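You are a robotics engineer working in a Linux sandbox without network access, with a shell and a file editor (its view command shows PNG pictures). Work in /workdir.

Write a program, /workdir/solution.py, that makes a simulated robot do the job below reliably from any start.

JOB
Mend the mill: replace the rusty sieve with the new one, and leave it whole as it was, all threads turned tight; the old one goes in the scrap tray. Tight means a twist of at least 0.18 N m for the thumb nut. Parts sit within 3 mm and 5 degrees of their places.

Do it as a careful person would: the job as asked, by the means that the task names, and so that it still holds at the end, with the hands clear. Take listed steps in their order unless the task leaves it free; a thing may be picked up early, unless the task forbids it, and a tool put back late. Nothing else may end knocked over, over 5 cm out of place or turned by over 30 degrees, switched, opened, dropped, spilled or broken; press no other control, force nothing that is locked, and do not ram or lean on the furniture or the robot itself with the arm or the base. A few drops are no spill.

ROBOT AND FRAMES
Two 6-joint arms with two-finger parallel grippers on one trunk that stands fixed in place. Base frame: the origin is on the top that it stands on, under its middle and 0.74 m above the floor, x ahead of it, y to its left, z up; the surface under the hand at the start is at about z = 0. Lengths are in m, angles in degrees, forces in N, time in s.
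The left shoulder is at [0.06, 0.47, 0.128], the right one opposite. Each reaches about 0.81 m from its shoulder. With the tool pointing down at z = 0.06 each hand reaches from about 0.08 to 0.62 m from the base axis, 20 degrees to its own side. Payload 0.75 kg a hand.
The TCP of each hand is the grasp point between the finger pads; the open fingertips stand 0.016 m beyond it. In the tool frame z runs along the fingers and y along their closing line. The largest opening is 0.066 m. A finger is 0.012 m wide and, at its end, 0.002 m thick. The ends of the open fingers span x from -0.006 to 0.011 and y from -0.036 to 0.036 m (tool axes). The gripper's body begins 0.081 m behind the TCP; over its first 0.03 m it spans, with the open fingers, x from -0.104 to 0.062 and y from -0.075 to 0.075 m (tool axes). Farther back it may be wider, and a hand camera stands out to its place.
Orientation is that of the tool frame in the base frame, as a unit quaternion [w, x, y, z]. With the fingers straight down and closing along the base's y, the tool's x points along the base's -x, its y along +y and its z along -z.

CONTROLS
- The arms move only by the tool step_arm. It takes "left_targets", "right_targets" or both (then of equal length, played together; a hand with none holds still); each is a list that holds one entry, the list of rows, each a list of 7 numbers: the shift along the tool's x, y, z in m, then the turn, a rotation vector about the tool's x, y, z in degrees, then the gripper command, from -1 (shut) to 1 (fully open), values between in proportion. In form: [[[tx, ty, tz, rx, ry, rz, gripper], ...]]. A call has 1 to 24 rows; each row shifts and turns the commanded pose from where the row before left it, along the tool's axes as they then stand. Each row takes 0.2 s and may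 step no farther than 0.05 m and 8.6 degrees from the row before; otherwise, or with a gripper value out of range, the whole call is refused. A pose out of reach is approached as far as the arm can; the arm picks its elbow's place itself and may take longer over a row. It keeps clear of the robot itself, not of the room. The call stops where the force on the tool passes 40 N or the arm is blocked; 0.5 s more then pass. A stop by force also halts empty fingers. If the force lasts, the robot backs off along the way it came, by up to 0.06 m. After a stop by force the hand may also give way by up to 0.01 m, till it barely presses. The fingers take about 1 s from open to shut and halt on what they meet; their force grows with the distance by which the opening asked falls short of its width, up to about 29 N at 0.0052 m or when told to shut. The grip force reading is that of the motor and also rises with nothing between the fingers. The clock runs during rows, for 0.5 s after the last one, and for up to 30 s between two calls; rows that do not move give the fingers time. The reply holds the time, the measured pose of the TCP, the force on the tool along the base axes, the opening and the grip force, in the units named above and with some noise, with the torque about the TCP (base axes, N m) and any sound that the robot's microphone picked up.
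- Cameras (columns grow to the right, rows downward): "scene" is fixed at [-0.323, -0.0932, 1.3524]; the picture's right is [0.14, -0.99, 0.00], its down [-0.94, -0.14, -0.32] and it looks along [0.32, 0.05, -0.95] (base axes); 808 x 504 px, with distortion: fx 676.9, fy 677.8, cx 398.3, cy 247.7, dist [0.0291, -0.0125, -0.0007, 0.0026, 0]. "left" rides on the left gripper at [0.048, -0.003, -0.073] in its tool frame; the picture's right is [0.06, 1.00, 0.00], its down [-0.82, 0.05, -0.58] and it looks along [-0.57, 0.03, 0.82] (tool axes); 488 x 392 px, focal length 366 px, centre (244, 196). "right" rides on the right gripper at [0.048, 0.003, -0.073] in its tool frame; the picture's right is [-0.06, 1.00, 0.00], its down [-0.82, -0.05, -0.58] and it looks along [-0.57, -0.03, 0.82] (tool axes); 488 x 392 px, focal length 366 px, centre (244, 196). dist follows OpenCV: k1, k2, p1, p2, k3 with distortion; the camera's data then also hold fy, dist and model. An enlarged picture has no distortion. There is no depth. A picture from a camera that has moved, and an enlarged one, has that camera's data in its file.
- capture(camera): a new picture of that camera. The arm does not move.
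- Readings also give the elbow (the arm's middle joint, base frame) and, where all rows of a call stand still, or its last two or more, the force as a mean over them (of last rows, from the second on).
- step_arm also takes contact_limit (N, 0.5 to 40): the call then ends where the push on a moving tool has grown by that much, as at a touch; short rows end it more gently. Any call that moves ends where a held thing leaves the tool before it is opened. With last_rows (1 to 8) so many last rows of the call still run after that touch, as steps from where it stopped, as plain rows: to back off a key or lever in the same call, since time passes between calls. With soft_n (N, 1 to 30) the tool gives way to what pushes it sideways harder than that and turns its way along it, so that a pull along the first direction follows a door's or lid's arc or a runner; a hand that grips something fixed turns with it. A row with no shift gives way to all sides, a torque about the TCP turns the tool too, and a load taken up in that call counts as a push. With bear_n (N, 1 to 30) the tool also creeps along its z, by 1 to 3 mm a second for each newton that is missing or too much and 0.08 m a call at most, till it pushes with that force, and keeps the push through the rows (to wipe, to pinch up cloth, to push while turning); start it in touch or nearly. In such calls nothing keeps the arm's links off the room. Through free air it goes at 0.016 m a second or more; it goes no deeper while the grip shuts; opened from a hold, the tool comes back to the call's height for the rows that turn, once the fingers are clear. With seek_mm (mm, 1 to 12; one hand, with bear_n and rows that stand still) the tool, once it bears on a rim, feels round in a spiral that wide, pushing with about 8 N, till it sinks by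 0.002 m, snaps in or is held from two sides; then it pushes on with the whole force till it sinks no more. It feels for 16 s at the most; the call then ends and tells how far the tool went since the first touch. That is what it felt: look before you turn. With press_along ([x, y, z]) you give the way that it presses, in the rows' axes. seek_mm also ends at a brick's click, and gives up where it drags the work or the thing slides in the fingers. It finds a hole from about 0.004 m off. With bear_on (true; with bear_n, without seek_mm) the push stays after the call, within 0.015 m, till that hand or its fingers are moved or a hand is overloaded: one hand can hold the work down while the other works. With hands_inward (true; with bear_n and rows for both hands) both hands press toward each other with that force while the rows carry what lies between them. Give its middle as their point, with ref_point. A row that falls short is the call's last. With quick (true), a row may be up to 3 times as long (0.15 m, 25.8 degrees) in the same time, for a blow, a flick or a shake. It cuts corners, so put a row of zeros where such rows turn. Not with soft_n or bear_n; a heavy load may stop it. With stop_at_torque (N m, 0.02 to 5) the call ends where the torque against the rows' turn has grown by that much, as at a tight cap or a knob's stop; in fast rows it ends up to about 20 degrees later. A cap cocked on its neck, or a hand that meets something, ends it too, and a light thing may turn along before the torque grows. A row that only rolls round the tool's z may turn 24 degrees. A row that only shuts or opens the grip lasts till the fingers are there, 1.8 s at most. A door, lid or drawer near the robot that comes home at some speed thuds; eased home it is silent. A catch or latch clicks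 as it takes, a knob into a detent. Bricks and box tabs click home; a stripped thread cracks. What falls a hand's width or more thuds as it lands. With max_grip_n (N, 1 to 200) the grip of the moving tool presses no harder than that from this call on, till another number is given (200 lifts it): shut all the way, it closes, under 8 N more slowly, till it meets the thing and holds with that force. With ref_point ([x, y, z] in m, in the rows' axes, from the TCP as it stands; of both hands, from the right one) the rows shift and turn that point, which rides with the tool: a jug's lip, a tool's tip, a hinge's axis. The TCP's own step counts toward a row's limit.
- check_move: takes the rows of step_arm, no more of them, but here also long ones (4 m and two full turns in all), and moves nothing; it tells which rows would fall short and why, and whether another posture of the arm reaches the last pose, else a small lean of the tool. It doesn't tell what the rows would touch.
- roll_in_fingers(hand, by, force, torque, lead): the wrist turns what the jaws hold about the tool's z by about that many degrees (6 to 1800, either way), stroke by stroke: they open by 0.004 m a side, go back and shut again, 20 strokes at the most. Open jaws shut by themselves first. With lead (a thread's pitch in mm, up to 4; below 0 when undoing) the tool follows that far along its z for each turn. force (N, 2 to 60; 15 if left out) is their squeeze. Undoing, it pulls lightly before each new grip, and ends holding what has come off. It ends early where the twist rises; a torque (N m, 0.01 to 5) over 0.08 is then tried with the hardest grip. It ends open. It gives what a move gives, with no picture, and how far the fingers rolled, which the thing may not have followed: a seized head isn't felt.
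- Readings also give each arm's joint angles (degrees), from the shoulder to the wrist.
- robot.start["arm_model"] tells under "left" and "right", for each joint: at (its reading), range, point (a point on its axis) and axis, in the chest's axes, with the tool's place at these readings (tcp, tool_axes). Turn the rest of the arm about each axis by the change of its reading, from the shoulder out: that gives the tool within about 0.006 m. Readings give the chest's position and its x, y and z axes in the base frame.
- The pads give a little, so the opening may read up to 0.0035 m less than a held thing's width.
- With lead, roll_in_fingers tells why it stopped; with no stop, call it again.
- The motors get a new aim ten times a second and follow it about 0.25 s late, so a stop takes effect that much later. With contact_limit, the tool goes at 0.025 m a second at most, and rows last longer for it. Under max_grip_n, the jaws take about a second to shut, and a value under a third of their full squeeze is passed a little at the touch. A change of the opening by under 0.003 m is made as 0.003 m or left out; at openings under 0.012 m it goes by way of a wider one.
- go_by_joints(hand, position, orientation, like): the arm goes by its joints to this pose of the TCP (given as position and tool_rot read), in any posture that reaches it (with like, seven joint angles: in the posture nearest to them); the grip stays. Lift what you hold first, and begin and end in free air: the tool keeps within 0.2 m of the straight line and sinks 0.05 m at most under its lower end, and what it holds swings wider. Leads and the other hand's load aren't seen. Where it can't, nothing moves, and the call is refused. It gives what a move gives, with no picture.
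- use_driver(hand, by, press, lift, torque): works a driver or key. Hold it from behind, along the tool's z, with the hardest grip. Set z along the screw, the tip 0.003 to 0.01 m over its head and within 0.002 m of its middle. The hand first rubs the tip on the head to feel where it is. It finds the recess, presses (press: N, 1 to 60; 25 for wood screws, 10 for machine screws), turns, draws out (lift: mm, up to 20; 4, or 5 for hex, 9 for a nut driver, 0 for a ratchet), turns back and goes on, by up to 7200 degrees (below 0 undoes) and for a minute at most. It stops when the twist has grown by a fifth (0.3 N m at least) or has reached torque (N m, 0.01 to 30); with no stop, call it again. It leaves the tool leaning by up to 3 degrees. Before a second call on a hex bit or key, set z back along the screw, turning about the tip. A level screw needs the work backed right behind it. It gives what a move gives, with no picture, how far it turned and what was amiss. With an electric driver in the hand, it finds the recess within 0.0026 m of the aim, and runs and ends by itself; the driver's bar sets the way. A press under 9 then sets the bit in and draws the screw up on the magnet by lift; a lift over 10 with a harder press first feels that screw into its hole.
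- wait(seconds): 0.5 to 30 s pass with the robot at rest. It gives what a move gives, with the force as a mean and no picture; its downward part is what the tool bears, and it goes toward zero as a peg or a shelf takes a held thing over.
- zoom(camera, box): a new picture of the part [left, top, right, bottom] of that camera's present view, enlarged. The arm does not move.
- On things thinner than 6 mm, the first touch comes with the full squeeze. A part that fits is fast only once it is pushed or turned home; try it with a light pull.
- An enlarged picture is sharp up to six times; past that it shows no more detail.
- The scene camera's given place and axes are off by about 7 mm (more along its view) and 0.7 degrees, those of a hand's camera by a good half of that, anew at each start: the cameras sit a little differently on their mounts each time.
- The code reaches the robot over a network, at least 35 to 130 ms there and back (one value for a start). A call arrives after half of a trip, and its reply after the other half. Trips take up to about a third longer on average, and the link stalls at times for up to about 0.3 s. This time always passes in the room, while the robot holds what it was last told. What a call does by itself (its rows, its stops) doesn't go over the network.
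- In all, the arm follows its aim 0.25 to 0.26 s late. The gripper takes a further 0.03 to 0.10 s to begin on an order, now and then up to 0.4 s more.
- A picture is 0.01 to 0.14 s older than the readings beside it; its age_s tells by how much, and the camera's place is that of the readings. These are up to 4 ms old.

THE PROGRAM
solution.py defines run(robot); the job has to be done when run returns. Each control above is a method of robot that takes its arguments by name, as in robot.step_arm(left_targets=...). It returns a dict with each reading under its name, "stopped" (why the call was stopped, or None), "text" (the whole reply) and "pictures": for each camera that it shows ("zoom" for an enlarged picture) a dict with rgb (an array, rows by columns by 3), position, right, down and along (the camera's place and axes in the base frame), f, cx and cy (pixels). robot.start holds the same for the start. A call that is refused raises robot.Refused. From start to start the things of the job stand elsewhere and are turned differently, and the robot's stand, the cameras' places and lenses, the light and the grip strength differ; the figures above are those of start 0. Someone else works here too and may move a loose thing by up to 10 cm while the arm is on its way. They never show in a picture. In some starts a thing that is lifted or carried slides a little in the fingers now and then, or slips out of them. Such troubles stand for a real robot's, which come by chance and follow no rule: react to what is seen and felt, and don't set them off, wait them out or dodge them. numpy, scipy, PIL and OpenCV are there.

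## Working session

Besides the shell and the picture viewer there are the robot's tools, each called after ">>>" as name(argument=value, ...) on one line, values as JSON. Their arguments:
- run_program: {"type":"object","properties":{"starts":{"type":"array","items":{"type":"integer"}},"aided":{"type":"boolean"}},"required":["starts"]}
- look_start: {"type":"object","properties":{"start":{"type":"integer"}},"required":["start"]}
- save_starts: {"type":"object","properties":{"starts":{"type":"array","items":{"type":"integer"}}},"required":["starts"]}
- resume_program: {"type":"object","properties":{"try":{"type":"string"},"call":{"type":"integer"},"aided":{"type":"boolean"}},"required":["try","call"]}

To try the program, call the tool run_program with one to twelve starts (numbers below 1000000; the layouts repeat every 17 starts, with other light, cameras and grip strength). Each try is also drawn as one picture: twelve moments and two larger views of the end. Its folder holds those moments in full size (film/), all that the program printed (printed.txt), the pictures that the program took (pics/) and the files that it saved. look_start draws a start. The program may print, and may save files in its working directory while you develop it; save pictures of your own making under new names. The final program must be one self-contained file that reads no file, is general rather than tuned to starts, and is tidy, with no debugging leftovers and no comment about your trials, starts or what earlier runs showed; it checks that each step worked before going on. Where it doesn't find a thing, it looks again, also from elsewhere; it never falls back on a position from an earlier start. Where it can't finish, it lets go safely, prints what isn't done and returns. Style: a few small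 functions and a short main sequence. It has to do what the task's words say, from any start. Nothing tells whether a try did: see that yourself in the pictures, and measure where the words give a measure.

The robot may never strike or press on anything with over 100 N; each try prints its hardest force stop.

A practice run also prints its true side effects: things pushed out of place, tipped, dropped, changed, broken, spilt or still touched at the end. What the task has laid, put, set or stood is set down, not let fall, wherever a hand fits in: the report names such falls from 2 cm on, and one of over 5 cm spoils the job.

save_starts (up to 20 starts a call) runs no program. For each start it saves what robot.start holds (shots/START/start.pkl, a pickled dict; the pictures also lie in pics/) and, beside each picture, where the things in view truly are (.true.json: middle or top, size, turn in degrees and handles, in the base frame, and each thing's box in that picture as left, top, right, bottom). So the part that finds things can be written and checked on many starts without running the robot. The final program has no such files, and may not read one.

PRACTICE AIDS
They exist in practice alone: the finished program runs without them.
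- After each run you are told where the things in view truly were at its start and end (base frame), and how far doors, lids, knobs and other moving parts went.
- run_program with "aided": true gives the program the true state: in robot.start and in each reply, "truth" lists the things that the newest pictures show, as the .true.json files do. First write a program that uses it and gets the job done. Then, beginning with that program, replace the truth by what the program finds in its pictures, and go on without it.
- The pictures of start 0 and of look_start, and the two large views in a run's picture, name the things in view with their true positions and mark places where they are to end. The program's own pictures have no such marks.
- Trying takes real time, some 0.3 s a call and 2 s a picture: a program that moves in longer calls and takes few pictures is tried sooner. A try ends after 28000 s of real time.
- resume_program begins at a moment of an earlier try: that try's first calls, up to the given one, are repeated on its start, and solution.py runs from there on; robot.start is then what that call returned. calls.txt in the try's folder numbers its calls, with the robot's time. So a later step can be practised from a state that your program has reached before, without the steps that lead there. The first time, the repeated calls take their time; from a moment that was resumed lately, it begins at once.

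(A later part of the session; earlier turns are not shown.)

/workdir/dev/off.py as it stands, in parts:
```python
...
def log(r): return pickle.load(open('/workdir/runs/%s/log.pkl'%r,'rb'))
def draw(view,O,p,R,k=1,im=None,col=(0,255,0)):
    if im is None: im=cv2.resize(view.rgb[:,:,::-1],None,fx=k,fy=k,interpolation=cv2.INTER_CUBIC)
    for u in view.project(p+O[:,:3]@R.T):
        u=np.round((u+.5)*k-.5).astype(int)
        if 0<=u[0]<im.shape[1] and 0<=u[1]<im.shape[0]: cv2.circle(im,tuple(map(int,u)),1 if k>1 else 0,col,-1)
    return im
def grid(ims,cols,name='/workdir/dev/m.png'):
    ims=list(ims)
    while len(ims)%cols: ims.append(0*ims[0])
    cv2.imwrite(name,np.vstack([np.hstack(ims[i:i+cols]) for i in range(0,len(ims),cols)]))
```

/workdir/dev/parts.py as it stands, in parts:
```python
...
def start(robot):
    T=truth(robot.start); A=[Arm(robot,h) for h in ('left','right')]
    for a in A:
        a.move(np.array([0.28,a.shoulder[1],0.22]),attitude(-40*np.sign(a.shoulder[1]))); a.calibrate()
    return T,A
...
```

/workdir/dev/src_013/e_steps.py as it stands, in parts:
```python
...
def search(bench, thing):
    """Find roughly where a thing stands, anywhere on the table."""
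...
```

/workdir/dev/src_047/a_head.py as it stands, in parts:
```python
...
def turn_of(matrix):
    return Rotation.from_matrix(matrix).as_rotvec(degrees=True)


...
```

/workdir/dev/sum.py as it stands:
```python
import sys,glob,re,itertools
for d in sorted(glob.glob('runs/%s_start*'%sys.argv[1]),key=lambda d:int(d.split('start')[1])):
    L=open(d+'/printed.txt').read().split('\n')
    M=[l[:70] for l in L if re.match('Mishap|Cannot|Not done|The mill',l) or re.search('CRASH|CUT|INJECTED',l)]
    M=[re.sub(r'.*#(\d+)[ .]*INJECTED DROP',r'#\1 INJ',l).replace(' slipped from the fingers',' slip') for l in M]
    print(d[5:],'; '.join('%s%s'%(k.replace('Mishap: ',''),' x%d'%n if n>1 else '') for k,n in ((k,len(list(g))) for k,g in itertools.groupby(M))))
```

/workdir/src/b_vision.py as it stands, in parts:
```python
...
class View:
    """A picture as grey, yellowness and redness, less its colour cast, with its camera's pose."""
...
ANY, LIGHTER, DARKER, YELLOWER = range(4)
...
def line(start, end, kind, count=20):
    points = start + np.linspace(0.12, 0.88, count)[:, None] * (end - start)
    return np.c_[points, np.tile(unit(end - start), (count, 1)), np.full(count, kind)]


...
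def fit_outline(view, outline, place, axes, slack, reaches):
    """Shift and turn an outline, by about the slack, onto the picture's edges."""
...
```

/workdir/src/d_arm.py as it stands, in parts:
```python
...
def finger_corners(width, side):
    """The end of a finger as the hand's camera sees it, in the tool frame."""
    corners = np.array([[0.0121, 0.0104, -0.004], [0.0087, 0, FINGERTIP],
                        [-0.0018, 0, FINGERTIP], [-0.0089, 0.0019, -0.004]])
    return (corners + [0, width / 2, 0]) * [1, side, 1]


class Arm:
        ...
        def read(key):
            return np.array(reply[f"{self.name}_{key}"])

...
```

>>> run_program(starts=[89,91,92,93,94,95,96,97,98,99,100,101], aided=true)

```text
start 89: the program ran to its end; ended at 904 s after 808 calls; force stops 0; side effects: none; picture: runs/047_start89/film.png
truly, at the start (base frame, m): food mill bowl middle [0.21, 0.118, 0.046], turned -88.0 degrees; new sieve middle [0.021, -0.238, 0.012], turned -76.0 degrees; paddle crank middle [0.207, 0.056, 0.088], turned -108.0 degrees; thumb nut middle [0.213, 0.069, 0.091], turned -88.0 degrees; rusty sieve middle [0.213, 0.069, 0.048], turned -88.0 degrees; scrap top [0.234, -0.237, 0.004], turned -54.0 degrees; food mill leaflet middle [0.494, -0.037, 0.133], turned -91.0 degrees; scrap tray middle [0.234, -0.237, 0.011], turned -54.0 degrees
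truly, at the end (base frame, m): food mill bowl middle [0.214, 0.112, 0.046], turned -88.0 degrees; new sieve middle [0.217, 0.064, 0.048], turned -84.0 degrees; paddle crank middle [0.21, 0.05, 0.088], turned -109.0 degrees; brass collar middle [0.217, 0.063, 0.076], turned -94.0 degrees; thumb nut middle [0.217, 0.063, 0.091], turned 5.0 degrees; rusty sieve middle [0.234, -0.236, 0.016], turned -103.0 degrees; scrap top [0.234, -0.237, 0.004], turned -54.0 degrees; canning jar middle [0.54, 0.47, 0.059], turned -76.0 degrees; scrap tray middle [0.234, -0.237, 0.011], turned -54.0 degrees

start 91: the program ran to its end; ended at 874 s after 790 calls; force stops 0; side effects: none; picture: runs/047_start91/film.png
truly, at the start (base frame, m): food mill bowl middle [0.201, 0.096, 0.046], turned -111.0 degrees; new sieve middle [0.026, -0.171, 0.012], turned -88.0 degrees; paddle crank middle [0.174, 0.04, 0.088], turned -131.0 degrees; thumb nut middle [0.185, 0.049, 0.091], turned -111.0 degrees; rusty sieve middle [0.185, 0.049, 0.048], turned -111.0 degrees; scrap top [0.213, -0.194, 0.004], turned -97.0 degrees; food mill leaflet middle [0.478, 0.065, 0.133], turned -85.0 degrees; scrap tray middle [0.213, -0.194, 0.011], turned -97.0 degrees; canning jar middle [0.54, 0.47, 0.059], turned -76.0 degrees
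truly, at the end (base frame, m): food mill bowl middle [0.205, 0.085, 0.046], turned -114.0 degrees; new sieve middle [0.186, 0.04, 0.048], turned -59.0 degrees; paddle crank middle [0.176, 0.03, 0.088], turned -132.0 degrees; brass collar middle [0.186, 0.039, 0.076], turned -99.0 degrees; thumb nut middle [0.186, 0.039, 0.091], turned 32.0 degrees; rusty sieve middle [0.214, -0.194, 0.016], turned -128.0 degrees; scrap top [0.213, -0.194, 0.004], turned -97.0 degrees; canning jar middle [0.54, 0.47, 0.059], turned -76.0 degrees; scrap tray middle [0.213, -0.194, 0.011], turned -97.0 degrees

start 92: the program ran to its end; ended at 126 s after 185 calls; force stops 0; side effects: none; picture: runs/047_start92/film.png
truly, at the start (base frame, m): food mill bowl middle [0.19, 0.076, 0.046], turned -101.0 degrees; new sieve middle [0.02, -0.232, 0.012], turned -75.0 degrees; paddle crank middle [0.174, 0.016, 0.088], turned -121.0 degrees; thumb nut middle [0.182, 0.027, 0.091], turned -101.0 degrees; rusty sieve middle [0.182, 0.027, 0.048], turned -101.0 degrees; scrap top [0.207, -0.268, 0.004], turned -94.0 degrees; food mill leaflet middle [0.471, 0.03, 0.133], turned -83.0 degrees; scrap tray middle [0.207, -0.268, 0.011], turned -94.0 degrees
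truly, at the end (base frame, m): food mill bowl middle [0.19, 0.076, 0.046], turned -101.0 degrees; new sieve middle [0.02, -0.232, 0.012], turned -75.0 degrees; paddle crank middle [0.174, 0.016, 0.088], turned -121.0 degrees; thumb nut middle [0.182, 0.027, 0.091], turned -101.0 degrees; rusty sieve middle [0.182, 0.027, 0.048], turned -101.0 degrees; scrap top [0.207, -0.268, 0.004], turned -94.0 degrees; scrap tray middle [0.207, -0.268, 0.011], turned -94.0 degrees; canning jar middle [0.51, 0.58, 0.059], turned -101.0 degrees; canning jar middle [0.54, 0.47, 0.059], turned -76.0 degrees

start 93: the program ran to its end; ended at 868 s after 781 calls; force stops 0; side effects: none; picture: runs/047_start93/film.png
truly, at the start (base frame, m): food mill bowl middle [0.189, 0.027, 0.046], turned -94.0 degrees; new sieve middle [0.028, -0.201, 0.012], turned -95.0 degrees; paddle crank middle [0.179, -0.034, 0.088], turned -114.0 degrees; thumb nut middle [0.186, -0.022, 0.091], turned -94.0 degrees; rusty sieve middle [0.186, -0.022, 0.048], turned -94.0 degrees; scrap top [0.217, -0.237, 0.004], turned -81.0 degrees; canning jar middle [0.54, 0.47, 0.059], turned -76.0 degrees; canning jar middle [0.51, 0.58, 0.059], turned -101.0 degrees; scrap tray middle [0.217, -0.237, 0.011], turned -81.0 degrees; food mill leaflet middle [0.494, -0.067, 0.133], turned -95.0 degrees
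truly, at the end (base frame, m): food mill bowl middle [0.192, 0.026, 0.046], turned -88.0 degrees; new sieve middle [0.195, -0.022, 0.048], turned -72.0 degrees; paddle crank middle [0.189, -0.036, 0.088], turned -107.0 degrees; thumb nut middle [0.196, -0.023, 0.091], turned 137.0 degrees; rusty sieve middle [0.215, -0.235, 0.016], turned -116.0 degrees; scrap top [0.217, -0.237, 0.004], turned -81.0 degrees; canning jar middle [0.51, 0.58, 0.059], turned -101.0 degrees; canning jar middle [0.54, 0.47, 0.059], turned -76.0 degrees; scrap tray middle [0.217, -0.237, 0.011], turned -81.0 degrees

start 94: the program ran to its end; ended at 878 s after 800 calls; force stops 0; side effects: none; picture: runs/047_start94/film.png
truly, at the start (base frame, m): food mill bowl middle [0.18, 0.14, 0.046], turned -83.0 degrees; new sieve middle [0.012, -0.18, 0.012], turned -96.0 degrees; paddle crank middle [0.182, 0.078, 0.088], turned -103.0 degrees; thumb nut middle [0.187, 0.091, 0.091], turned -83.0 degrees; rusty sieve middle [0.187, 0.091, 0.048], turned -83.0 degrees; scrap top [0.219, -0.243, 0.004], turned -113.0 degrees; food mill leaflet middle [0.468, 0.115, 0.133], turned -93.0 degrees; scrap tray middle [0.219, -0.243, 0.011], turned -113.0 degrees; canning jar middle [0.54, 0.47, 0.059], turned -76.0 degrees
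truly, at the end (base frame, m): food mill bowl middle [0.185, 0.13, 0.046], turned -82.0 degrees; new sieve middle [0.193, 0.081, 0.048], turned -61.0 degrees; paddle crank middle [0.187, 0.068, 0.088], turned -103.0 degrees; brass collar middle [0.193, 0.081, 0.076], turned -117.0 degrees; thumb nut middle [0.193, 0.081, 0.091], turned -44.0 degrees; rusty sieve middle [0.219, -0.241, 0.016], turned -103.0 degrees; scrap top [0.219, -0.243, 0.004], turned -113.0 degrees; canning jar middle [0.51, 0.58, 0.059], turned -101.0 degrees; canning jar middle [0.54, 0.47, 0.059], turned -76.0 degrees; scrap tray middle [0.219, -0.243, 0.011], turned -113.0 degrees; food mill leaflet middle [0.468, 0.115, 0.133], turned -93.0 degrees

start 95: the program ran to its end; ended at 887 s after 833 calls; force stops 0; side effects: none; picture: runs/047_start95/film.png
truly, at the start (base frame, m): food mill bowl middle [0.163, 0.092, 0.046], turned -92.0 degrees; new sieve middle [0.005, -0.152, 0.012], turned -91.0 degrees; paddle crank middle [0.156, 0.03, 0.088], turned -112.0 degrees; thumb nut middle [0.163, 0.042, 0.091], turned -92.0 degrees; rusty sieve middle [0.163, 0.042, 0.048], turned -92.0 degrees; scrap top [0.21, -0.209, 0.004], turned -83.0 degrees; food mill leaflet middle [0.448, -0.066, 0.133], turned -97.0 degrees; scrap tray middle [0.21, -0.209, 0.011], turned -83.0 degrees
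truly, at the end (base frame, m): food mill bowl middle [0.169, 0.088, 0.046], turned -93.0 degrees; new sieve middle [0.167, 0.038, 0.048], turned -35.0 degrees; paddle crank middle [0.16, 0.026, 0.088], turned -113.0 degrees; brass collar middle [0.167, 0.038, 0.076], turned -102.0 degrees; thumb nut middle [0.167, 0.038, 0.091], turned 27.0 degrees; rusty sieve middle [0.212, -0.207, 0.016], turned -106.0 degrees; scrap top [0.21, -0.209, 0.004], turned -83.0 degrees; canning jar middle [0.51, 0.58, 0.059], turned -101.0 degrees; canning jar middle [0.54, 0.47, 0.059], turned -76.0 degrees; scrap tray middle [0.21, -0.209, 0.011], turned -83.0 degrees

start 96: the program ran to its end; ended at 976 s after 885 calls; force stops 0; side effects: patio applesauce1 is still touched; picture: runs/047_start96/film.png
truly, at the start (base frame, m): food mill bowl middle [0.17, 0.072, 0.046], turned -91.0 degrees; new sieve middle [0.073, -0.208, 0.012], turned -76.0 degrees; paddle crank middle [0.164, 0.01, 0.088], turned -111.0 degrees; thumb nut middle [0.171, 0.022, 0.091], turned -91.0 degrees; rusty sieve middle [0.171, 0.022, 0.048], turned -91.0 degrees; scrap top [0.241, -0.253, 0.004], turned -87.0 degrees; food mill leaflet middle [0.454, 0.032, 0.133], turned -85.0 degrees; scrap tray middle [0.241, -0.253, 0.011], turned -87.0 degrees
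truly, at the end (base frame, m): food mill bowl middle [0.17, 0.069, 0.046], turned -90.0 degrees; new sieve middle [0.171, 0.021, 0.048], turned -82.0 degrees; paddle crank middle [0.165, 0.008, 0.088], turned -111.0 degrees; brass collar middle [0.419, 0.502, 0.006], turned -170.0 degrees; thumb nut middle [0.332, 0.446, 0.01], turned -23.0 degrees; rusty sieve middle [0.237, -0.249, 0.016], turned -107.0 degrees; scrap top [0.241, -0.252, 0.004], turned -87.0 degrees; canning jar middle [0.51, 0.58, 0.059], turned -101.0 degrees; canning jar middle [0.54, 0.471, 0.059], turned -75.0 degrees; scrap tray middle [0.241, -0.252, 0.011], turned -87.0 degrees

start 97: the program ran to its end; ended at 877 s after 794 calls; force stops 0; side effects: none; picture: runs/047_start97/film.png
truly, at the start (base frame, m): food mill bowl middle [0.159, 0.111, 0.046], turned -90.0 degrees; new sieve middle [0.116, -0.245, 0.012], turned -119.0 degrees; paddle crank middle [0.153, 0.049, 0.088], turned -110.0 degrees; thumb nut middle [0.16, 0.062, 0.091], turned -90.0 degrees; rusty sieve middle [0.16, 0.062, 0.048], turned -90.0 degrees; scrap top [0.326, -0.193, 0.004], turned -96.0 degrees; food mill leaflet middle [0.453, 0.179, 0.133], turned -87.0 degrees; scrap tray middle [0.326, -0.193, 0.011], turned -96.0 degrees
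truly, at the end (base frame, m): food mill bowl middle [0.16, 0.102, 0.046], turned -86.0 degrees; new sieve middle [0.164, 0.054, 0.048], turned -121.0 degrees; paddle crank middle [0.159, 0.041, 0.088], turned -105.0 degrees; brass collar middle [0.164, 0.053, 0.076], turned -98.0 degrees; thumb nut middle [0.164, 0.053, 0.091], turned 46.0 degrees; rusty sieve middle [0.326, -0.193, 0.016], turned -119.0 degrees; scrap top [0.326, -0.193, 0.004], turned -96.0 degrees; scrap tray middle [0.326, -0.193, 0.011], turned -96.0 degrees; food mill leaflet middle [0.453, 0.179, 0.133], turned -87.0 degrees

start 98: the program ran to its end; ended at 816 s after 748 calls; force stops 0; side effects: none; picture: runs/047_start98/film.png
truly, at the start (base frame, m): food mill bowl middle [0.216, 0.112, 0.046], turned -80.0 degrees; new sieve middle [0.044, -0.167, 0.012], turned -105.0 degrees; paddle crank middle [0.222, 0.05, 0.088], turned -100.0 degrees; thumb nut middle [0.226, 0.063, 0.091], turned -80.0 degrees; rusty sieve middle [0.226, 0.063, 0.048], turned -80.0 degrees; scrap top [0.227, -0.261, 0.004], turned -92.0 degrees; food mill leaflet middle [0.486, 0.159, 0.133], turned -92.0 degrees; scrap tray middle [0.227, -0.261, 0.011], turned -92.0 degrees
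truly, at the end (base frame, m): food mill bowl middle [0.225, 0.104, 0.046], turned -81.0 degrees; new sieve middle [0.234, 0.056, 0.048], turned -89.0 degrees; paddle crank middle [0.229, 0.042, 0.088], turned -101.0 degrees; brass collar middle [0.234, 0.055, 0.076], turned -91.0 degrees; thumb nut middle [0.234, 0.056, 0.091], turned 37.0 degrees; rusty sieve middle [0.228, -0.261, 0.016], turned -108.0 degrees; scrap top [0.227, -0.261, 0.004], turned -92.0 degrees; canning jar middle [0.51, 0.58, 0.059], turned -101.0 degrees; scrap tray middle [0.227, -0.261, 0.011], turned -92.0 degrees; canning jar middle [0.54, 0.47, 0.059], turned -76.0 degrees; food mill leaflet middle [0.486, 0.159, 0.133], turned -92.0 degrees

start 99: the program ran to its end; ended at 819 s after 709 calls; force stops 0; side effects: none; picture: runs/047_start99/film.png
truly, at the start (base frame, m): food mill bowl middle [0.201, -0.067, 0.046], turned -99.0 degrees; new sieve middle [-0.006, -0.271, 0.012], turned -88.0 degrees; paddle crank middle [0.187, -0.127, 0.088], turned -119.0 degrees; thumb nut middle [0.195, -0.116, 0.091], turned -99.0 degrees; rusty sieve middle [0.195, -0.116, 0.048], turned -99.0 degrees; scrap top [0.225, -0.345, 0.004], turned -70.0 degrees; scrap tray middle [0.225, -0.345, 0.011], turned -70.0 degrees; canning jar middle [0.51, 0.48, 0.059], turned -101.0 degrees; canning jar middle [0.54, 0.37, 0.059], turned -76.0 degrees
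truly, at the end (base frame, m): food mill bowl middle [0.205, -0.061, 0.046], turned -95.0 degrees; new sieve middle [0.201, -0.11, 0.048], turned -108.0 degrees; paddle crank middle [0.194, -0.122, 0.088], turned -115.0 degrees; brass collar middle [0.202, -0.11, 0.076], turned -88.0 degrees; thumb nut middle [0.202, -0.11, 0.091], turned -134.0 degrees; rusty sieve middle [0.224, -0.342, 0.016], turned -119.0 degrees; scrap top [0.225, -0.345, 0.004], turned -70.0 degrees; scrap tray middle [0.225, -0.345, 0.011], turned -70.0 degrees; canning jar middle [0.51, 0.48, 0.059], turned -101.0 degrees; canning jar middle [0.54, 0.37, 0.059], turned -76.0 degrees

start 100: the program ran to its end; ended at 844 s after 779 calls; force stops 0; side effects: none; picture: runs/047_start100/film.png
truly, at the start (base frame, m): food mill bowl middle [0.214, 0.11, 0.046], turned -71.0 degrees; new sieve middle [0.027, -0.187, 0.012], turned -108.0 degrees; paddle crank middle [0.229, 0.05, 0.088], turned -91.0 degrees; brass collar middle [0.231, 0.064, 0.076], turned -71.0 degrees; thumb nut middle [0.231, 0.064, 0.091], turned -71.0 degrees; rusty sieve middle [0.231, 0.064, 0.048], turned -71.0 degrees; scrap top [0.237, -0.225, 0.004], turned -97.0 degrees; food mill leaflet middle [0.49, -0.03, 0.133], turned -87.0 degrees; scrap tray middle [0.237, -0.225, 0.011], turned -97.0 degrees; canning jar middle [0.54, 0.47, 0.059], turned -76.0 degrees
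truly, at the end (base frame, m): food mill bowl middle [0.215, 0.108, 0.046], turned -70.0 degrees; new sieve middle [0.234, 0.063, 0.048], turned -87.0 degrees; paddle crank middle [0.231, 0.049, 0.088], turned -92.0 degrees; brass collar middle [0.232, 0.063, 0.076], turned -76.0 degrees; thumb nut middle [0.233, 0.063, 0.091], turned 46.0 degrees; rusty sieve middle [0.236, -0.222, 0.016], turned -86.0 degrees; scrap top [0.237, -0.225, 0.004], turned -97.0 degrees; canning jar middle [0.54, 0.47, 0.059], turned -76.0 degrees; scrap tray middle [0.237, -0.225, 0.011], turned -97.0 degrees

start 101: the program ran to its end; ended at 869 s after 810 calls; force stops 0; side effects: none; picture: runs/047_start101/film.png
truly, at the start (base frame, m): food mill bowl middle [0.21, 0.06, 0.046], turned -77.0 degrees; new sieve middle [0.072, -0.261, 0.012], turned -103.0 degrees; paddle crank middle [0.219, -0.002, 0.088], turned -97.0 degrees; thumb nut middle [0.222, 0.012, 0.091], turned -77.0 degrees; rusty sieve middle [0.222, 0.012, 0.048], turned -77.0 degrees; scrap top [0.283, -0.248, 0.004], turned -77.0 degrees; scrap tray middle [0.283, -0.248, 0.011], turned -77.0 degrees; food mill leaflet middle [0.49, 0.147, 0.133], turned -93.0 degrees
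truly, at the end (base frame, m): food mill bowl middle [0.216, 0.06, 0.046], turned -76.0 degrees; new sieve middle [0.228, 0.012, 0.048], turned -122.0 degrees; paddle crank middle [0.226, -0.002, 0.088], turned -96.0 degrees; brass collar middle [0.229, 0.012, 0.076], turned -94.0 degrees; thumb nut middle [0.229, 0.012, 0.091], turned 143.0 degrees; rusty sieve middle [0.284, -0.246, 0.016], turned -111.0 degrees; scrap top [0.283, -0.248, 0.004], turned -77.0 degrees; canning jar middle [0.51, 0.58, 0.059], turned -101.0 degrees; canning jar middle [0.54, 0.47, 0.059], turned -76.0 degrees; scrap tray middle [0.283, -0.248, 0.011], turned -77.0 degrees; food mill leaflet middle [0.49, 0.147, 0.133], turned -93.0 degrees
```

```bash
cd /workdir; python3 dev/sum.py 047 | cut -c1-350; head -30 runs/047_start92/printed.txt | cut -c1-200; grep -n "FAILED\|ATTEMPT\|CRASH\|NOTE" runs/047_start96/printed.txt | cut -c1-260
```

```text
047_start89 The mill is mended.
047_start91 The mill is mended.
047_start92 the left camera does not see the fingers. x8;  125.9 #185 CUT SHORT
047_start93 the brass collar slip.; The mill is mended.
047_start94 the brass collar is not where it was.; The mill is mended.
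047_start95 the crank slip.; The mill is mended.
047_start96 the new sieve is not where it was.; the brass collar slip.; the left hand does not get to its place. x6;  976.2 #885 CUT SHORT
047_start97 The mill is mended.
047_start98 the crank slip.; The mill is mended.
047_start99 The mill is mended.
047_start100 The mill is mended.
047_start101 the fingers missed the brass collar.; The mill is mended.
   0.0 #0 ATTEMPT 0 1
   0.0 #0 > get_ready 
   6.3 #3 . < find_camera left = False [0. 0. 0.]
   9.5 #6 . < find_camera left = False [0. 0. 0.]
  11.1 #9 . < find_camera left = False [0. 0. 0.]
  12.6 #12 . < find_camera left = False [0. 0. 0.]
  14.2 #15 . < find_camera left = False [0. 0. 0.]
  15.7 #18 . < find_camera left = False [0. 0. 0.]
  17.3 #21 . < find_camera left = False [0. 0. 0.]
  18.8 #24 . < find_camera left = False [0. 0. 0.]
  18.8 #24 . FAILED the left camera does not see the fingers
Mishap: the left camera does not see the fingers.
  18.8 #24 ATTEMPT 0 2
  18.8 #24 > back_off 
  21.8 #25 > get_ready 
  21.8 #26 . < find_camera left = False [0. 0. 0.]
  24.8 #29 . < find_camera left = False [0. 0. 0.]
  26.4 #32 . < find_camera left = False [0. 0. 0.]
  27.9 #35 . < find_camera left = False [0. 0. 0.]
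  29.4 #38 . < find_camera left = False [0. 0. 0.]
  31.0 #41 . < find_camera left = False [0. 0. 0.]
  32.5 #44 . < find_camera left = False [0. 0. 0.]
  34.0 #47 . < find_camera left = False [0. 0. 0.]
  34.0 #47 . FAILED the left camera does not see the fingers
Mishap: the left camera does not see the fingers.
  34.0 #47 ATTEMPT 0 2
  34.0 #47 > back_off 
  37.0 #48 > get_ready 
  37.0 #49 . < find_camera left = False [0. 0. 0.]
  40.3 #52 . < find_camera left = False [0. 0. 0.]
1:   0.0 #0 ATTEMPT 0 1
54:  92.1 #88 ATTEMPT 1 1
187: 393.8 #356 ATTEMPT 2 1
212: 454.1 #408 ATTEMPT 3 1
226: 472.7 #425 . . FAILED the new sieve is not where it was
228: 472.7 #425 ATTEMPT 3 2
317: 665.6 #604 . . NOTE ['stopped in row 5 (left hand): the held thing left the tool; the commanded pose is now the measured one']
318: 665.6 #604 . . FAILED the brass collar slipped from the fingers
320: 665.6 #604 ATTEMPT 3 2
345: 711.4 #645 . . FAILED the left hand does not get to its place
347: 711.4 #645 ATTEMPT 3 2
373: 763.2 #692 . . FAILED the left hand does not get to its place
375: 763.2 #692 ATTEMPT 3 2
401: 815.0 #739 . . FAILED the left hand does not get to its place
403: 815.0 #739 ATTEMPT 3 2
429: 868.9 #788 . . FAILED the left hand does not get to its place
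431: 868.9 #788 ATTEMPT 3 2
457: 922.9 #837 . . FAILED the left hand does not get to its place
459: 922.9 #837 ATTEMPT 3 2
485: 976.2 #885 . . FAILED the left hand does not get to its place
487: 976.2 #885 ATTEMPT 3 2
```

```bash
cd /workdir && sed -n '305,350p' runs/047_start96/printed.txt | cut -c1-330; cat > dev/t9.py <<'E'
exec(open('/workdir/dev/off.py').read())
exec(open('/workdir/src/d_arm.py').read())
L=log('047_start92'); ims=[]
for i in (0,3,5):
    e=L[i]; v=View(e['pic']); v.rgb=e['pic']['rgb']; v.eye,v.axes=e['eye'],e['axes']
    outline=[]
    for side, kind in ((-1, DARKER), (1, LIGHTER)):
        c = finger_corners(e['w'], side)
        outline += [line(a,b, kind) for a,b in zip(c,c[1:])]
    O=np.vstack(outline)
    fit = fit_outline(v,O,e['p'],e['R'],np.array([0.004, 0.004, 0.004, 0.2, 0.2, 0.4]), (30, 20, 10, 5, 3, 2))
    print(fit.quality,e['R'].T@(fit.place-e['p'])*1e3,turn_of(e['R'].T@fit.axes))
    im=draw(v,O,e['p'],e['R'],1.5,col=(0,0,255)); ims.append(draw(v,O,fit.place,fit.axes,1.5,im))
grid(ims[:2],2)
E
python3 dev/t9.py
```

```text
 637.6 #577 . > locate left mill
 638.5 #579 . . < find_in mill -0.0002096 = Fit([168.2  16.8   0.3] tilt 0.2 q 0.92 seen 0.95) pic 106 true [170  69   0] yaw -90.0 tilt 0
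 638.5 #579 . < locate left mill = [168.3  16.7   0.3]
 638.5 #579 . > pick left brass collar
 638.5 #579 . . > locate left brass collar
 642.6 #582 . . . < find_in brass collar -0.0002096 = Fit([330.1 357.9   0.1] tilt 0.1 q 0.82 seen 1.00) pic 107 true [327 366   0] yaw -43.0 tilt 0
 645.4 #585 . . . < find_in brass collar -0.0002096 = Fit([330.1 360.    2.4] tilt 0.1 q 0.97 seen 1.00) pic 108 true [327 366   0] yaw -43.0 tilt 0
 645.4 #585 . . < locate left brass collar = [330.1 360.    2.4]
 650.5 #590 . . < fit_thing brass collar [330.1 360.    2.4] = Fit([330.9 360.    2.7] tilt 0.1 q 0.97 seen 1.00) pic 109 true [327 366   0] yaw -43.0 tilt 0
 655.7 #595 . . < sink left [333.3 359.1  22.7] = None 2.7,1.7,24.2|6,7 1.1,-1.0,12.1|5,6 -0.3,-0.7,4.5|6,4 0.3,-0.7,3.1|6,7 1.7,0.8,-0.1|6,7
 663.4 #603 . . < rise left 0.012 = None 1.4,0.7,-0.3|5,1 -0.1,-0.9,-0.7|3,-1 -0.5,-0.9,-0.9|1,-3 -1.2,0.7,-0.8|0,-5 -1.9,1.6,-0.9|-2,-5 0.9,0.1,1.5|-1,-6 -0.4,-0.1,-2.2|-5,-11
 663.4 #603 . > slip_on left -75
 665.6 #604 . . NOTE ['stopped in row 5 (left hand): the held thing left the tool; the commanded pose is now the measured one']
 665.6 #604 . . FAILED the brass collar slipped from the fingers
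Mishap: the brass collar slipped from the fingers.
 665.6 #604 ATTEMPT 3 2
 665.6 #604 > back_off 
 667.2 #605 > retrieve brass collar
 667.2 #605 . > locate left mill
 672.8 #609 . . < find_in mill -0.0002096 = Fit([168.1  16.7  -0.1] tilt 0.2 q 0.92 seen 0.95) pic 110 true [170  69   0] yaw -90.0 tilt 0
 672.8 #609 . < locate left mill = [168.3  16.5  -0.1]
 672.8 #609 . > stands_at left brass collar [168.3  16.5  69.9]
 672.8 #610 . . < fit_thing brass collar [168.3  16.5  69.9] = Fit([167.9  19.4  70. ] tilt 0.0 q 0.38 seen 1.00) pic 111 true [419 502   0] yaw -170.0 tilt 0
 672.8 #610 . < stands_at left brass collar [168.3  16.5  69.9] = False
 676.9 #613 . < find_in brass collar -0.0002096 = Fit([425.3 496.    0.9] tilt 0.1 q 0.95 seen 1.00) pic 112 true [419 502   0] yaw -170.0 tilt 0
 680.5 #616 . < find_in brass collar -0.0002096 = Fit([424.4 495.8   3.5] tilt 0.1 q 0.98 seen 1.00) pic 113 true [419 502   0] yaw -170.0 tilt 0
 680.5 #616 . > stands_at left brass collar [424.4 495.8  -0.2]
 680.5 #617 . . < fit_thing brass collar [424.4 495.8  -0.2] = Fit([424.5 495.8   4.6] tilt 0.1 q 0.95 seen 1.00) pic 114 true [419 502   0] yaw -170.0 tilt 0
 680.5 #617 . < stands_at left brass collar [424.4 495.8  -0.2] = True
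 680.5 #617 > put_on brass collar
 680.5 #617 . > locate left mill
 688.2 #622 . . < find_in mill -0.0002096 = Fit([169.4  16.7   0.2] tilt 0.1 q 0.92 seen 0.97) pic 115 true [170  69   0] yaw -90.0 tilt 0
 688.2 #622 . < locate left mill = [169.4  16.5   0.2]
 688.2 #622 . > pick left brass collar
 688.2 #622 . . > locate left brass collar
 692.6 #625 . . . < find_in brass collar -0.0002096 = Fit([424.7 495.4   0.3] tilt 0.0 q 0.91 seen 1.00) pic 116 true [419 502   0] yaw -170.0 tilt 0
 695.4 #628 . . . < find_in brass collar -0.0002096 = Fit([424.7 495.7   3.8] tilt 0.1 q 0.98 seen 1.00) pic 117 true [419 502   0] yaw -170.0 tilt 0
 695.4 #628 . . < locate left brass collar = [424.7 495.7   3.8]
 700.6 #633 . . < fit_thing brass collar [424.7 495.7   3.8] = Fit([424.7 496.1   4.2] tilt 0.0 q 0.97 seen 1.00) pic 118 true [419 502   0] yaw -170.0 tilt 0
 709.8 #643 . . < sink left [427.1 496.4  24.2] = None 2.9,1.4,27.4|8,6 1.3,-0.1,15.5|8,7 0.8,-0.1,7.3|9,6 0.9,0.6,4.0|7,8 1.5,0.9,3.1|9,8 2.2,1.0,2.8|10,10 2.3,0.5,2.5|12,10 2.2,0.6,2.6|14,12 1.9,0.6,2.7|16,13 1.9,0.6,2.7|18,16
 711.4 #645 . . FAILED the left hand does not get to its place
Mishap: the left hand does not get to its place.
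 711.4 #645 ATTEMPT 3 2
 711.4 #645 > back_off 
 717.0 #650 . < rise left 0.025 = None 1.9,0.6,2.7|20,19 1.9,1.1,2.6|22,24 -2.6,-0.6,-16.7|-8,-9 0.3,0.2,-6.4|-8,-9 1.9,0.5,2.7|-8,-6
 720.4 #652 > retrieve brass collar
0.3333333333333333 [ 3.52 -3.2  -1.7 ] [ 0.03  0.01 -0.17]
0.3333333333333333 [ 2.87 -3.66 -0.25] [ 0.03  0.01 -0.03]
0.35833333333333334 [3.17 1.12 2.68] [0.   0.01 0.06]
```

View /workdir/dev/m.png

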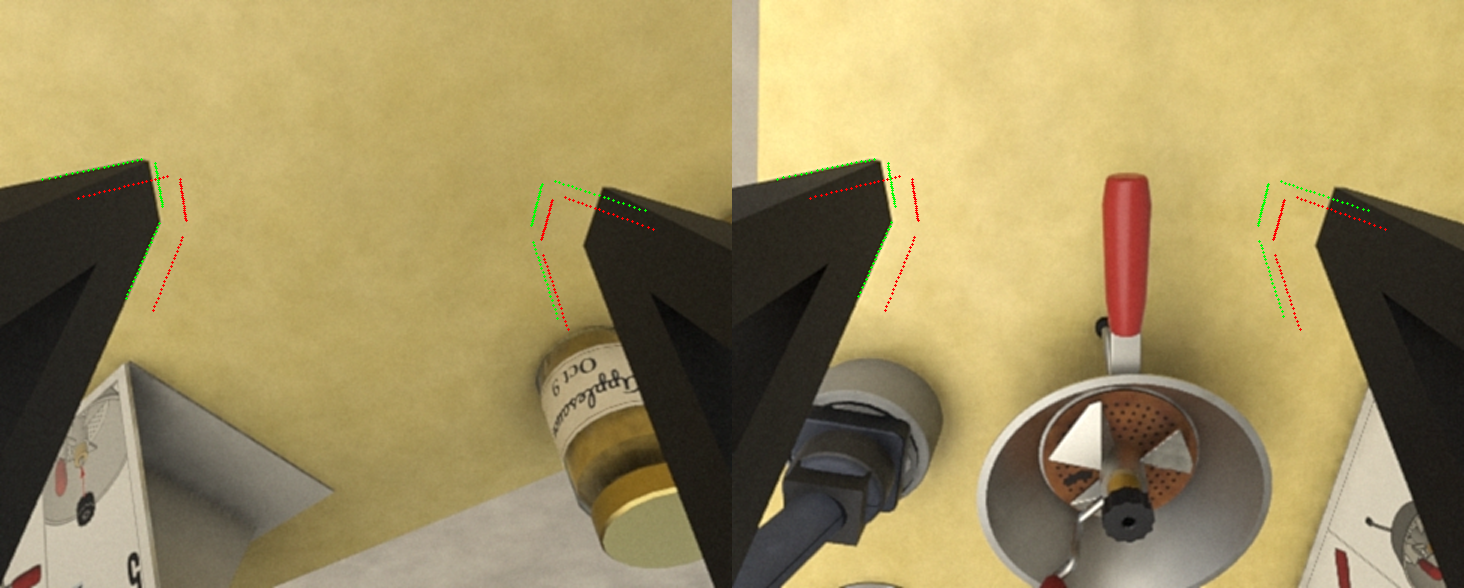

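```bash
cd /workdir && cat > dev/t10.py <<'E'
import glob,re,numpy as np
D={}
for f in glob.glob('runs/0[2-4]*_start*/printed.txt'):
    s=re.search(r'start(\d+)',f).group(1)
    for m in re.finditer(r'find_camera (\w+) = (\w+) \[(.*?)\]',open(f).read()):
        D.setdefault((int(s),m.group(1)),[]).append((m.group(2),np.array(m.group(3).split(),float)))
A=np.array([[x for ok,x in v if ok=='True'][-1] for v in D.values() if any(ok=='True' for ok,x in v)])
ax=np.array([[0,1,0],[-.82,0,-.58],[-.57,0,.82]])
B=A@ax.T
print(len(B),B.mean(0),B.std(0),B.min(0),B.max(0))
print([k for k,v in D.items() if any(ok!='True' for ok,x in v)])
print(np.sort(np.round(B[:,2])))
E
python3 dev/t10.py; ls shots | tr '\n' ' '
```

```text
174 [-0.07298851 -0.41756322  0.28125862] [2.56938546 2.33984953 4.49948677] [ -5.6    -7.87  -10.717] [ 6.7    5.676 10.942]
[(92, 'left')]
[-11. -10.  -9.  -9.  -9.  -9.  -8.  -8.  -8.  -8.  -7.  -7.  -7.  -7.
  -6.  -6.  -5.  -5.  -5.  -5.  -5.  -5.  -5.  -5.  -4.  -4.  -4.  -4.
  -4.  -4.  -4.  -4.  -4.  -4.  -4.  -4.  -4.  -4.  -4.  -3.  -3.  -3.
  -3.  -3.  -3.  -3.  -3.  -3.  -3.  -3.  -2.  -2.  -2.  -2.  -2.  -2.
  -2.  -2.  -2.  -1.  -1.  -1.  -1.  -1.  -1.  -1.  -1.  -1.  -1.  -1.
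  -1.  -1.  -1.  -1.  -1.   0.   0.   0.   0.   0.   0.   0.   0.   0.
   0.   0.   0.   0.   0.   0.   0.   0.   0.   1.   1.   1.   1.   1.
   1.   1.   1.   1.   2.   2.   2.   2.   2.   2.   2.   2.   2.   2.
   2.   2.   2.   2.   2.   2.   3.   3.   3.   3.   3.   3.   3.   3.
   3.   3.   3.   3.   4.   4.   4.   4.   4.   4.   4.   4.   4.   4.
   4.   5.   5.   5.   5.   5.   5.   5.   5.   5.   5.   5.   6.   6.
   6.   6.   6.   6.   7.   7.   7.   7.   7.   7.   7.   8.   8.   8.
   9.   9.   9.   9.  11.  11.]
0 1 10 11 12 13 14 15 16 2 3 4 5 6 7 8 9 
```

```bash
cd /workdir && cat dev/room.py; grep -h "< free_spot" runs/04[67]*/printed.txt | awk '{$1="";$2="";print}' | sed 's/\. //g' | sort | uniq -c | sort -k4 | awk '{print}' | head -90 | cut -c1-80 | paste - - 
```

```text
exec(open('/workdir/dev/off.py').read())
exec(open('/workdir/src/d_arm.py').read()); exec(open('/workdir/src/e_steps.py').read())
import types
ims=[]
for r in ['033_start%d'%k for k in range(34,46)]+['041_start%d'%k for k in range(46,58)]:
    L=log(r); b=Bench.__new__(Bench); b.outlooks=lambda:[hand(e) for e in L if e['tag'].startswith('map_room')]
    T={t['name']:t for e in L[:8] for t in e['truth']}
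    b.places={k:np.array(T[n]['centre'])*FLAT for k,n in ((MILL,'rusty sieve'),(NEW_SIEVE,'new sieve'),(TRAY,'scrap tray')) if n in T}
    b.states={p:ON_TABLE if p is NEW_SIEVE else ON_POST for p in BODIES}; b.handle=T['food mill bowl']['yaw']+205; mill=b.places[MILL]
    map_room(b); arm=types.SimpleNamespace(shoulder=np.array([.06,.47*np.sign(mill[1]),0]),table=0)
    lo,hi=b.room; g=b.ground
    im=np.uint8(np.dstack([(lo>0)*120,(hi>0)*120,0*lo])); o=[]
    cell=lambda q:tuple(map(int,np.unravel_index(span(g-q).argmin(),lo.shape)))
    cv2.line(im,cell(mill)[::-1],cell(mill+.21*toward(b.handle))[::-1],(0,0,255),3); cv2.circle(im,cell(mill)[::-1],19,(0,0,255),1)
    for part in (CRANK,COLLAR,NUT):
        try: q=free_spot(b,arm,part)
        except Failed as e: o.append(str(e)); continue
        b.places[part]=q; b.states[part]=ON_TABLE; c=cell(q); a=q-mill
        h=span(a-toward(b.handle)*np.clip(a@toward(b.handle),0,.21))
        o.append('%3.0f,%4.0f lo%3.0f hi%3.0f h%3.0f m%3.0f o%3.0f s%3.0f'%(*q[:2]*1e3,lo[c]*1e3,hi[c]*1e3,h*1e3,span(a)*1e3,min(span(q-p) for k,p in b.places.items() if k is not part)*1e3,span(q-arm.shoulder)*1e3))
        cv2.circle(im,c[::-1],int((.082 if part is CRANK else part.radius)/.005),(255,255,255),1)
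    print(r[9:],' | '.join(o)); ims.append(cv2.resize(im.transpose(1,0,2)[::-1,::-1],(325,200)))
grid(ims,4)
      1   < free_spot left brass collar = [2302800.6]	      2   < free_spot left brass collar = [290385-1.3]
      1   < free_spot left brass collar = [305460-0.9]	      1   < free_spot left brass collar = [3054650.]
      1   < free_spot left brass collar = [305470-0.7]	      1   < free_spot left brass collar = [305485-0.9]
      1   < free_spot left brass collar = [315410-0.5]	      1   < free_spot left brass collar = [315425-1.]
      1   < free_spot left brass collar = [320435-1.]	      1   < free_spot left brass collar = [320490-1.6]
      1   < free_spot left brass collar = [320495-0.9]	      1   < free_spot left brass collar = [325435-0.3]
      1   < free_spot left brass collar = [325470-0.3]	      1   < free_spot left brass collar = [330360-0.2]
      1   < free_spot left brass collar = [340405-0.5]	      1   < free_spot left brass collar = [380345-1.]
      1   < free_spot left brass collar = [395270-0.2]	      1   < free_spot left brass collar = [420340-0.8]
      1   < free_spot left brass collar = [425320-1.1]	      1   < free_spot left crank = [200275-0.2]
      1   < free_spot left crank = [200275-0.9]	      1   < free_spot left crank = [205270-0.7]
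      1   < free_spot left crank = [225240-0.3]	      2   < free_spot left crank = [225240-1.3]
      1   < free_spot left crank = [225300-1.]	      1   < free_spot left crank = [230295-0.5]
      1   < free_spot left crank = [230300-0.9]	      2   < free_spot left crank = [2303000.]
      1   < free_spot left crank = [240245-0.2]	      1   < free_spot left crank = [245265-1.]
      1   < free_spot left crank = [270290-0.3]	      1   < free_spot left crank = [270350-0.9]
      1   < free_spot left crank = [275285-0.8]	      1   < free_spot left crank = [275285-1.1]
      1   < free_spot left crank = [280260-0.5]	      1   < free_spot left crank = [285340-1.6]
      1   < free_spot left crank = [305280-1.]	      1   < free_spot left crank = [3103950.6]
      1   < free_spot left thumb nut = [2352150.6]	      1   < free_spot left thumb nut = [270375-0.3]
      1   < free_spot left thumb nut = [280540-0.7]	      1   < free_spot left thumb nut = [285535-0.9]
      1   < free_spot left thumb nut = [2855350.]	      1   < free_spot left thumb nut = [300510-1.]
      1   < free_spot left thumb nut = [310405-1.]	      1   < free_spot left thumb nut = [310435-0.8]
      1   < free_spot left thumb nut = [310435-1.1]	      1   < free_spot left thumb nut = [320275-1.]
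      2   < free_spot left thumb nut = [320465-1.3]	      1   < free_spot left thumb nut = [335440-0.2]
      1   < free_spot left thumb nut = [335485-0.5]	      1   < free_spot left thumb nut = [355350-0.2]
      1   < free_spot left thumb nut = [375480-0.9]	      1   < free_spot left thumb nut = [405355-0.3]
      1   < free_spot left thumb nut = [410335-0.5]	      1   < free_spot left thumb nut = [410365-0.9]
      1   < free_spot left thumb nut = [415375-1.]	      1   < free_spot left thumb nut = [425365-1.6]
      1   < free_spot right brass collar = [ 365-4401.1]	      1   < free_spot right brass collar = [ 375-4350.4]
      1   < free_spot right brass collar = [ 445-400-1.1]	      1   < free_spot right brass collar = [ 450-395-1.1]
      1   < free_spot right brass collar = [ 90-240-0.7]	      1   < free_spot right crank = [ 280-370-0.7]
      2   < free_spot right crank = [ 295-405-1.1]	      1   < free_spot right crank = [ 405-2800.4]
      1   < free_spot right crank = [ 410-2901.1]	      1   < free_spot right thumb nut = [ 180-270-0.7]
      1   < free_spot right thumb nut = [ 305-4900.4]	      1   < free_spot right thumb nut = [ 305-5001.1]
      1   < free_spot right thumb nut = [ 425-470-1.1]	
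```

```bash
cd /workdir && sed -i "s/^for r in .*/for r in ['046_start%d'%k for k in range(85,91)]+['047_start%d'%k for k in (91,93,94,95,96,97,98,99,100,101)]:/" dev/room.py && sed -i "s/im=np.uint8(np.dstack(\[(lo>0)\*120,(hi>0)\*120,0\*lo\]))/im=np.uint8(np.dstack([(lo>0)*120,(hi>0)*120,(hi>0.11)*120]))/; s/(325,200)/(390,240)/" dev/room.py && python3 dev/room.py
```

```text
85 235, 290 lo114 hi124 h151 m219 o219 s251 | 340, 405 lo139 hi126 h303 m360 o156 s287 | 335, 485 lo125 hi120 h349 m433 o 80 s275
86 285,-370 lo115 hi111 h122 m308 o308 s246 | 185,-270 lo128 hi 98 h114 m194 o141 s236 |  95,-245 lo125 hi105 h175 m195 o 93 s228
87 280, 325 lo129 hi127 h140 m282 o282 s263 | 315, 475 lo150 hi131 h266 m436 o154 s255 | 420, 355 lo 90 hi104 h281 m374 o143 s378
88 245, 280 lo171 hi127 h142 m251 o251 s265 | 380, 355 lo128 hi131 h296 m372 o154 s340 | 320, 415 lo194 hi180 h278 m401 o 85 s266
89 265, 285 lo162 hi146 h144 m222 o222 s276 | 420, 285 lo125 hi128 h283 m299 o155 s405 | 320, 430 lo160 hi126 h267 m377 o155 s263
90 270, 270 lo139 hi131 h138 m224 o224 s290 | 325, 415 lo189 hi129 h247 m379 o155 s271 | 410, 330 lo140 hi120 h289 m350 o120 s377
91 280, 365 lo141 hi128 h153 m330 o330 s244 | 320, 510 lo130 hi119 h293 m480 o150 s263 |  80, 210 lo113 hi 81 h 94 m192 o192 s261
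93 295,-405 lo105 hi128 h398 m398 o185 s244 | 440,-420 lo150 hi110 h472 m472 o146 s383 | 410,-480 lo100 hi 90 h510 m510 o 67 s350
94 230, 300 lo134 hi116 h147 m213 o213 s240 | 320, 425 lo128 hi128 h290 m360 o154 s264 | 300, 510 lo130 hi130 h329 m434 o 87 s243
95 230, 255 lo173 hi136 h145 m223 o223 s274 | 385, 275 lo135 hi130 h295 m322 o156 s379 | 350, 355 lo196 hi137 h294 m365 o 87 s312
96 205, 270 lo119 hi121 h132 m250 o250 s247 | 340, 350 lo135 hi130 h289 m369 o157 s305 | 340, 430 lo124 hi119 h334 m442 o 80 s283
97 205, 270 lo137 hi116 h129 m213 o213 s247 | 305, 470 lo104 hi128 h319 m433 o224 s245 | 280, 540 lo100 hi100 h355 m493 o 74 s231
98 230, 295 lo112 hi122 h136 m232 o232 s244 | 300, 435 lo130 hi131 h279 m379 o157 s243 | 315, 515 lo125 hi123 h350 m461 o 81 s259
99 405,-300 lo106 hi125 h279 m279 o186 s385 | 330,-460 lo 73 hi185 h370 m370 o156 s270 | 405,-500 lo145 hi130 h438 m438 o 85 s346
100 255, 285 lo158 hi132 h171 m222 o222 s269 | 395, 350 lo172 hi126 h317 m330 o154 s356 | 330, 420 lo158 hi126 h319 m370 o 96 s275
101 225, 235 lo162 hi130 h140 m223 o223 s287 | 325, 465 lo126 hi121 h370 m465 o251 s265 | 270, 375 lo116 hi101 h265 m366 o105 s230
```

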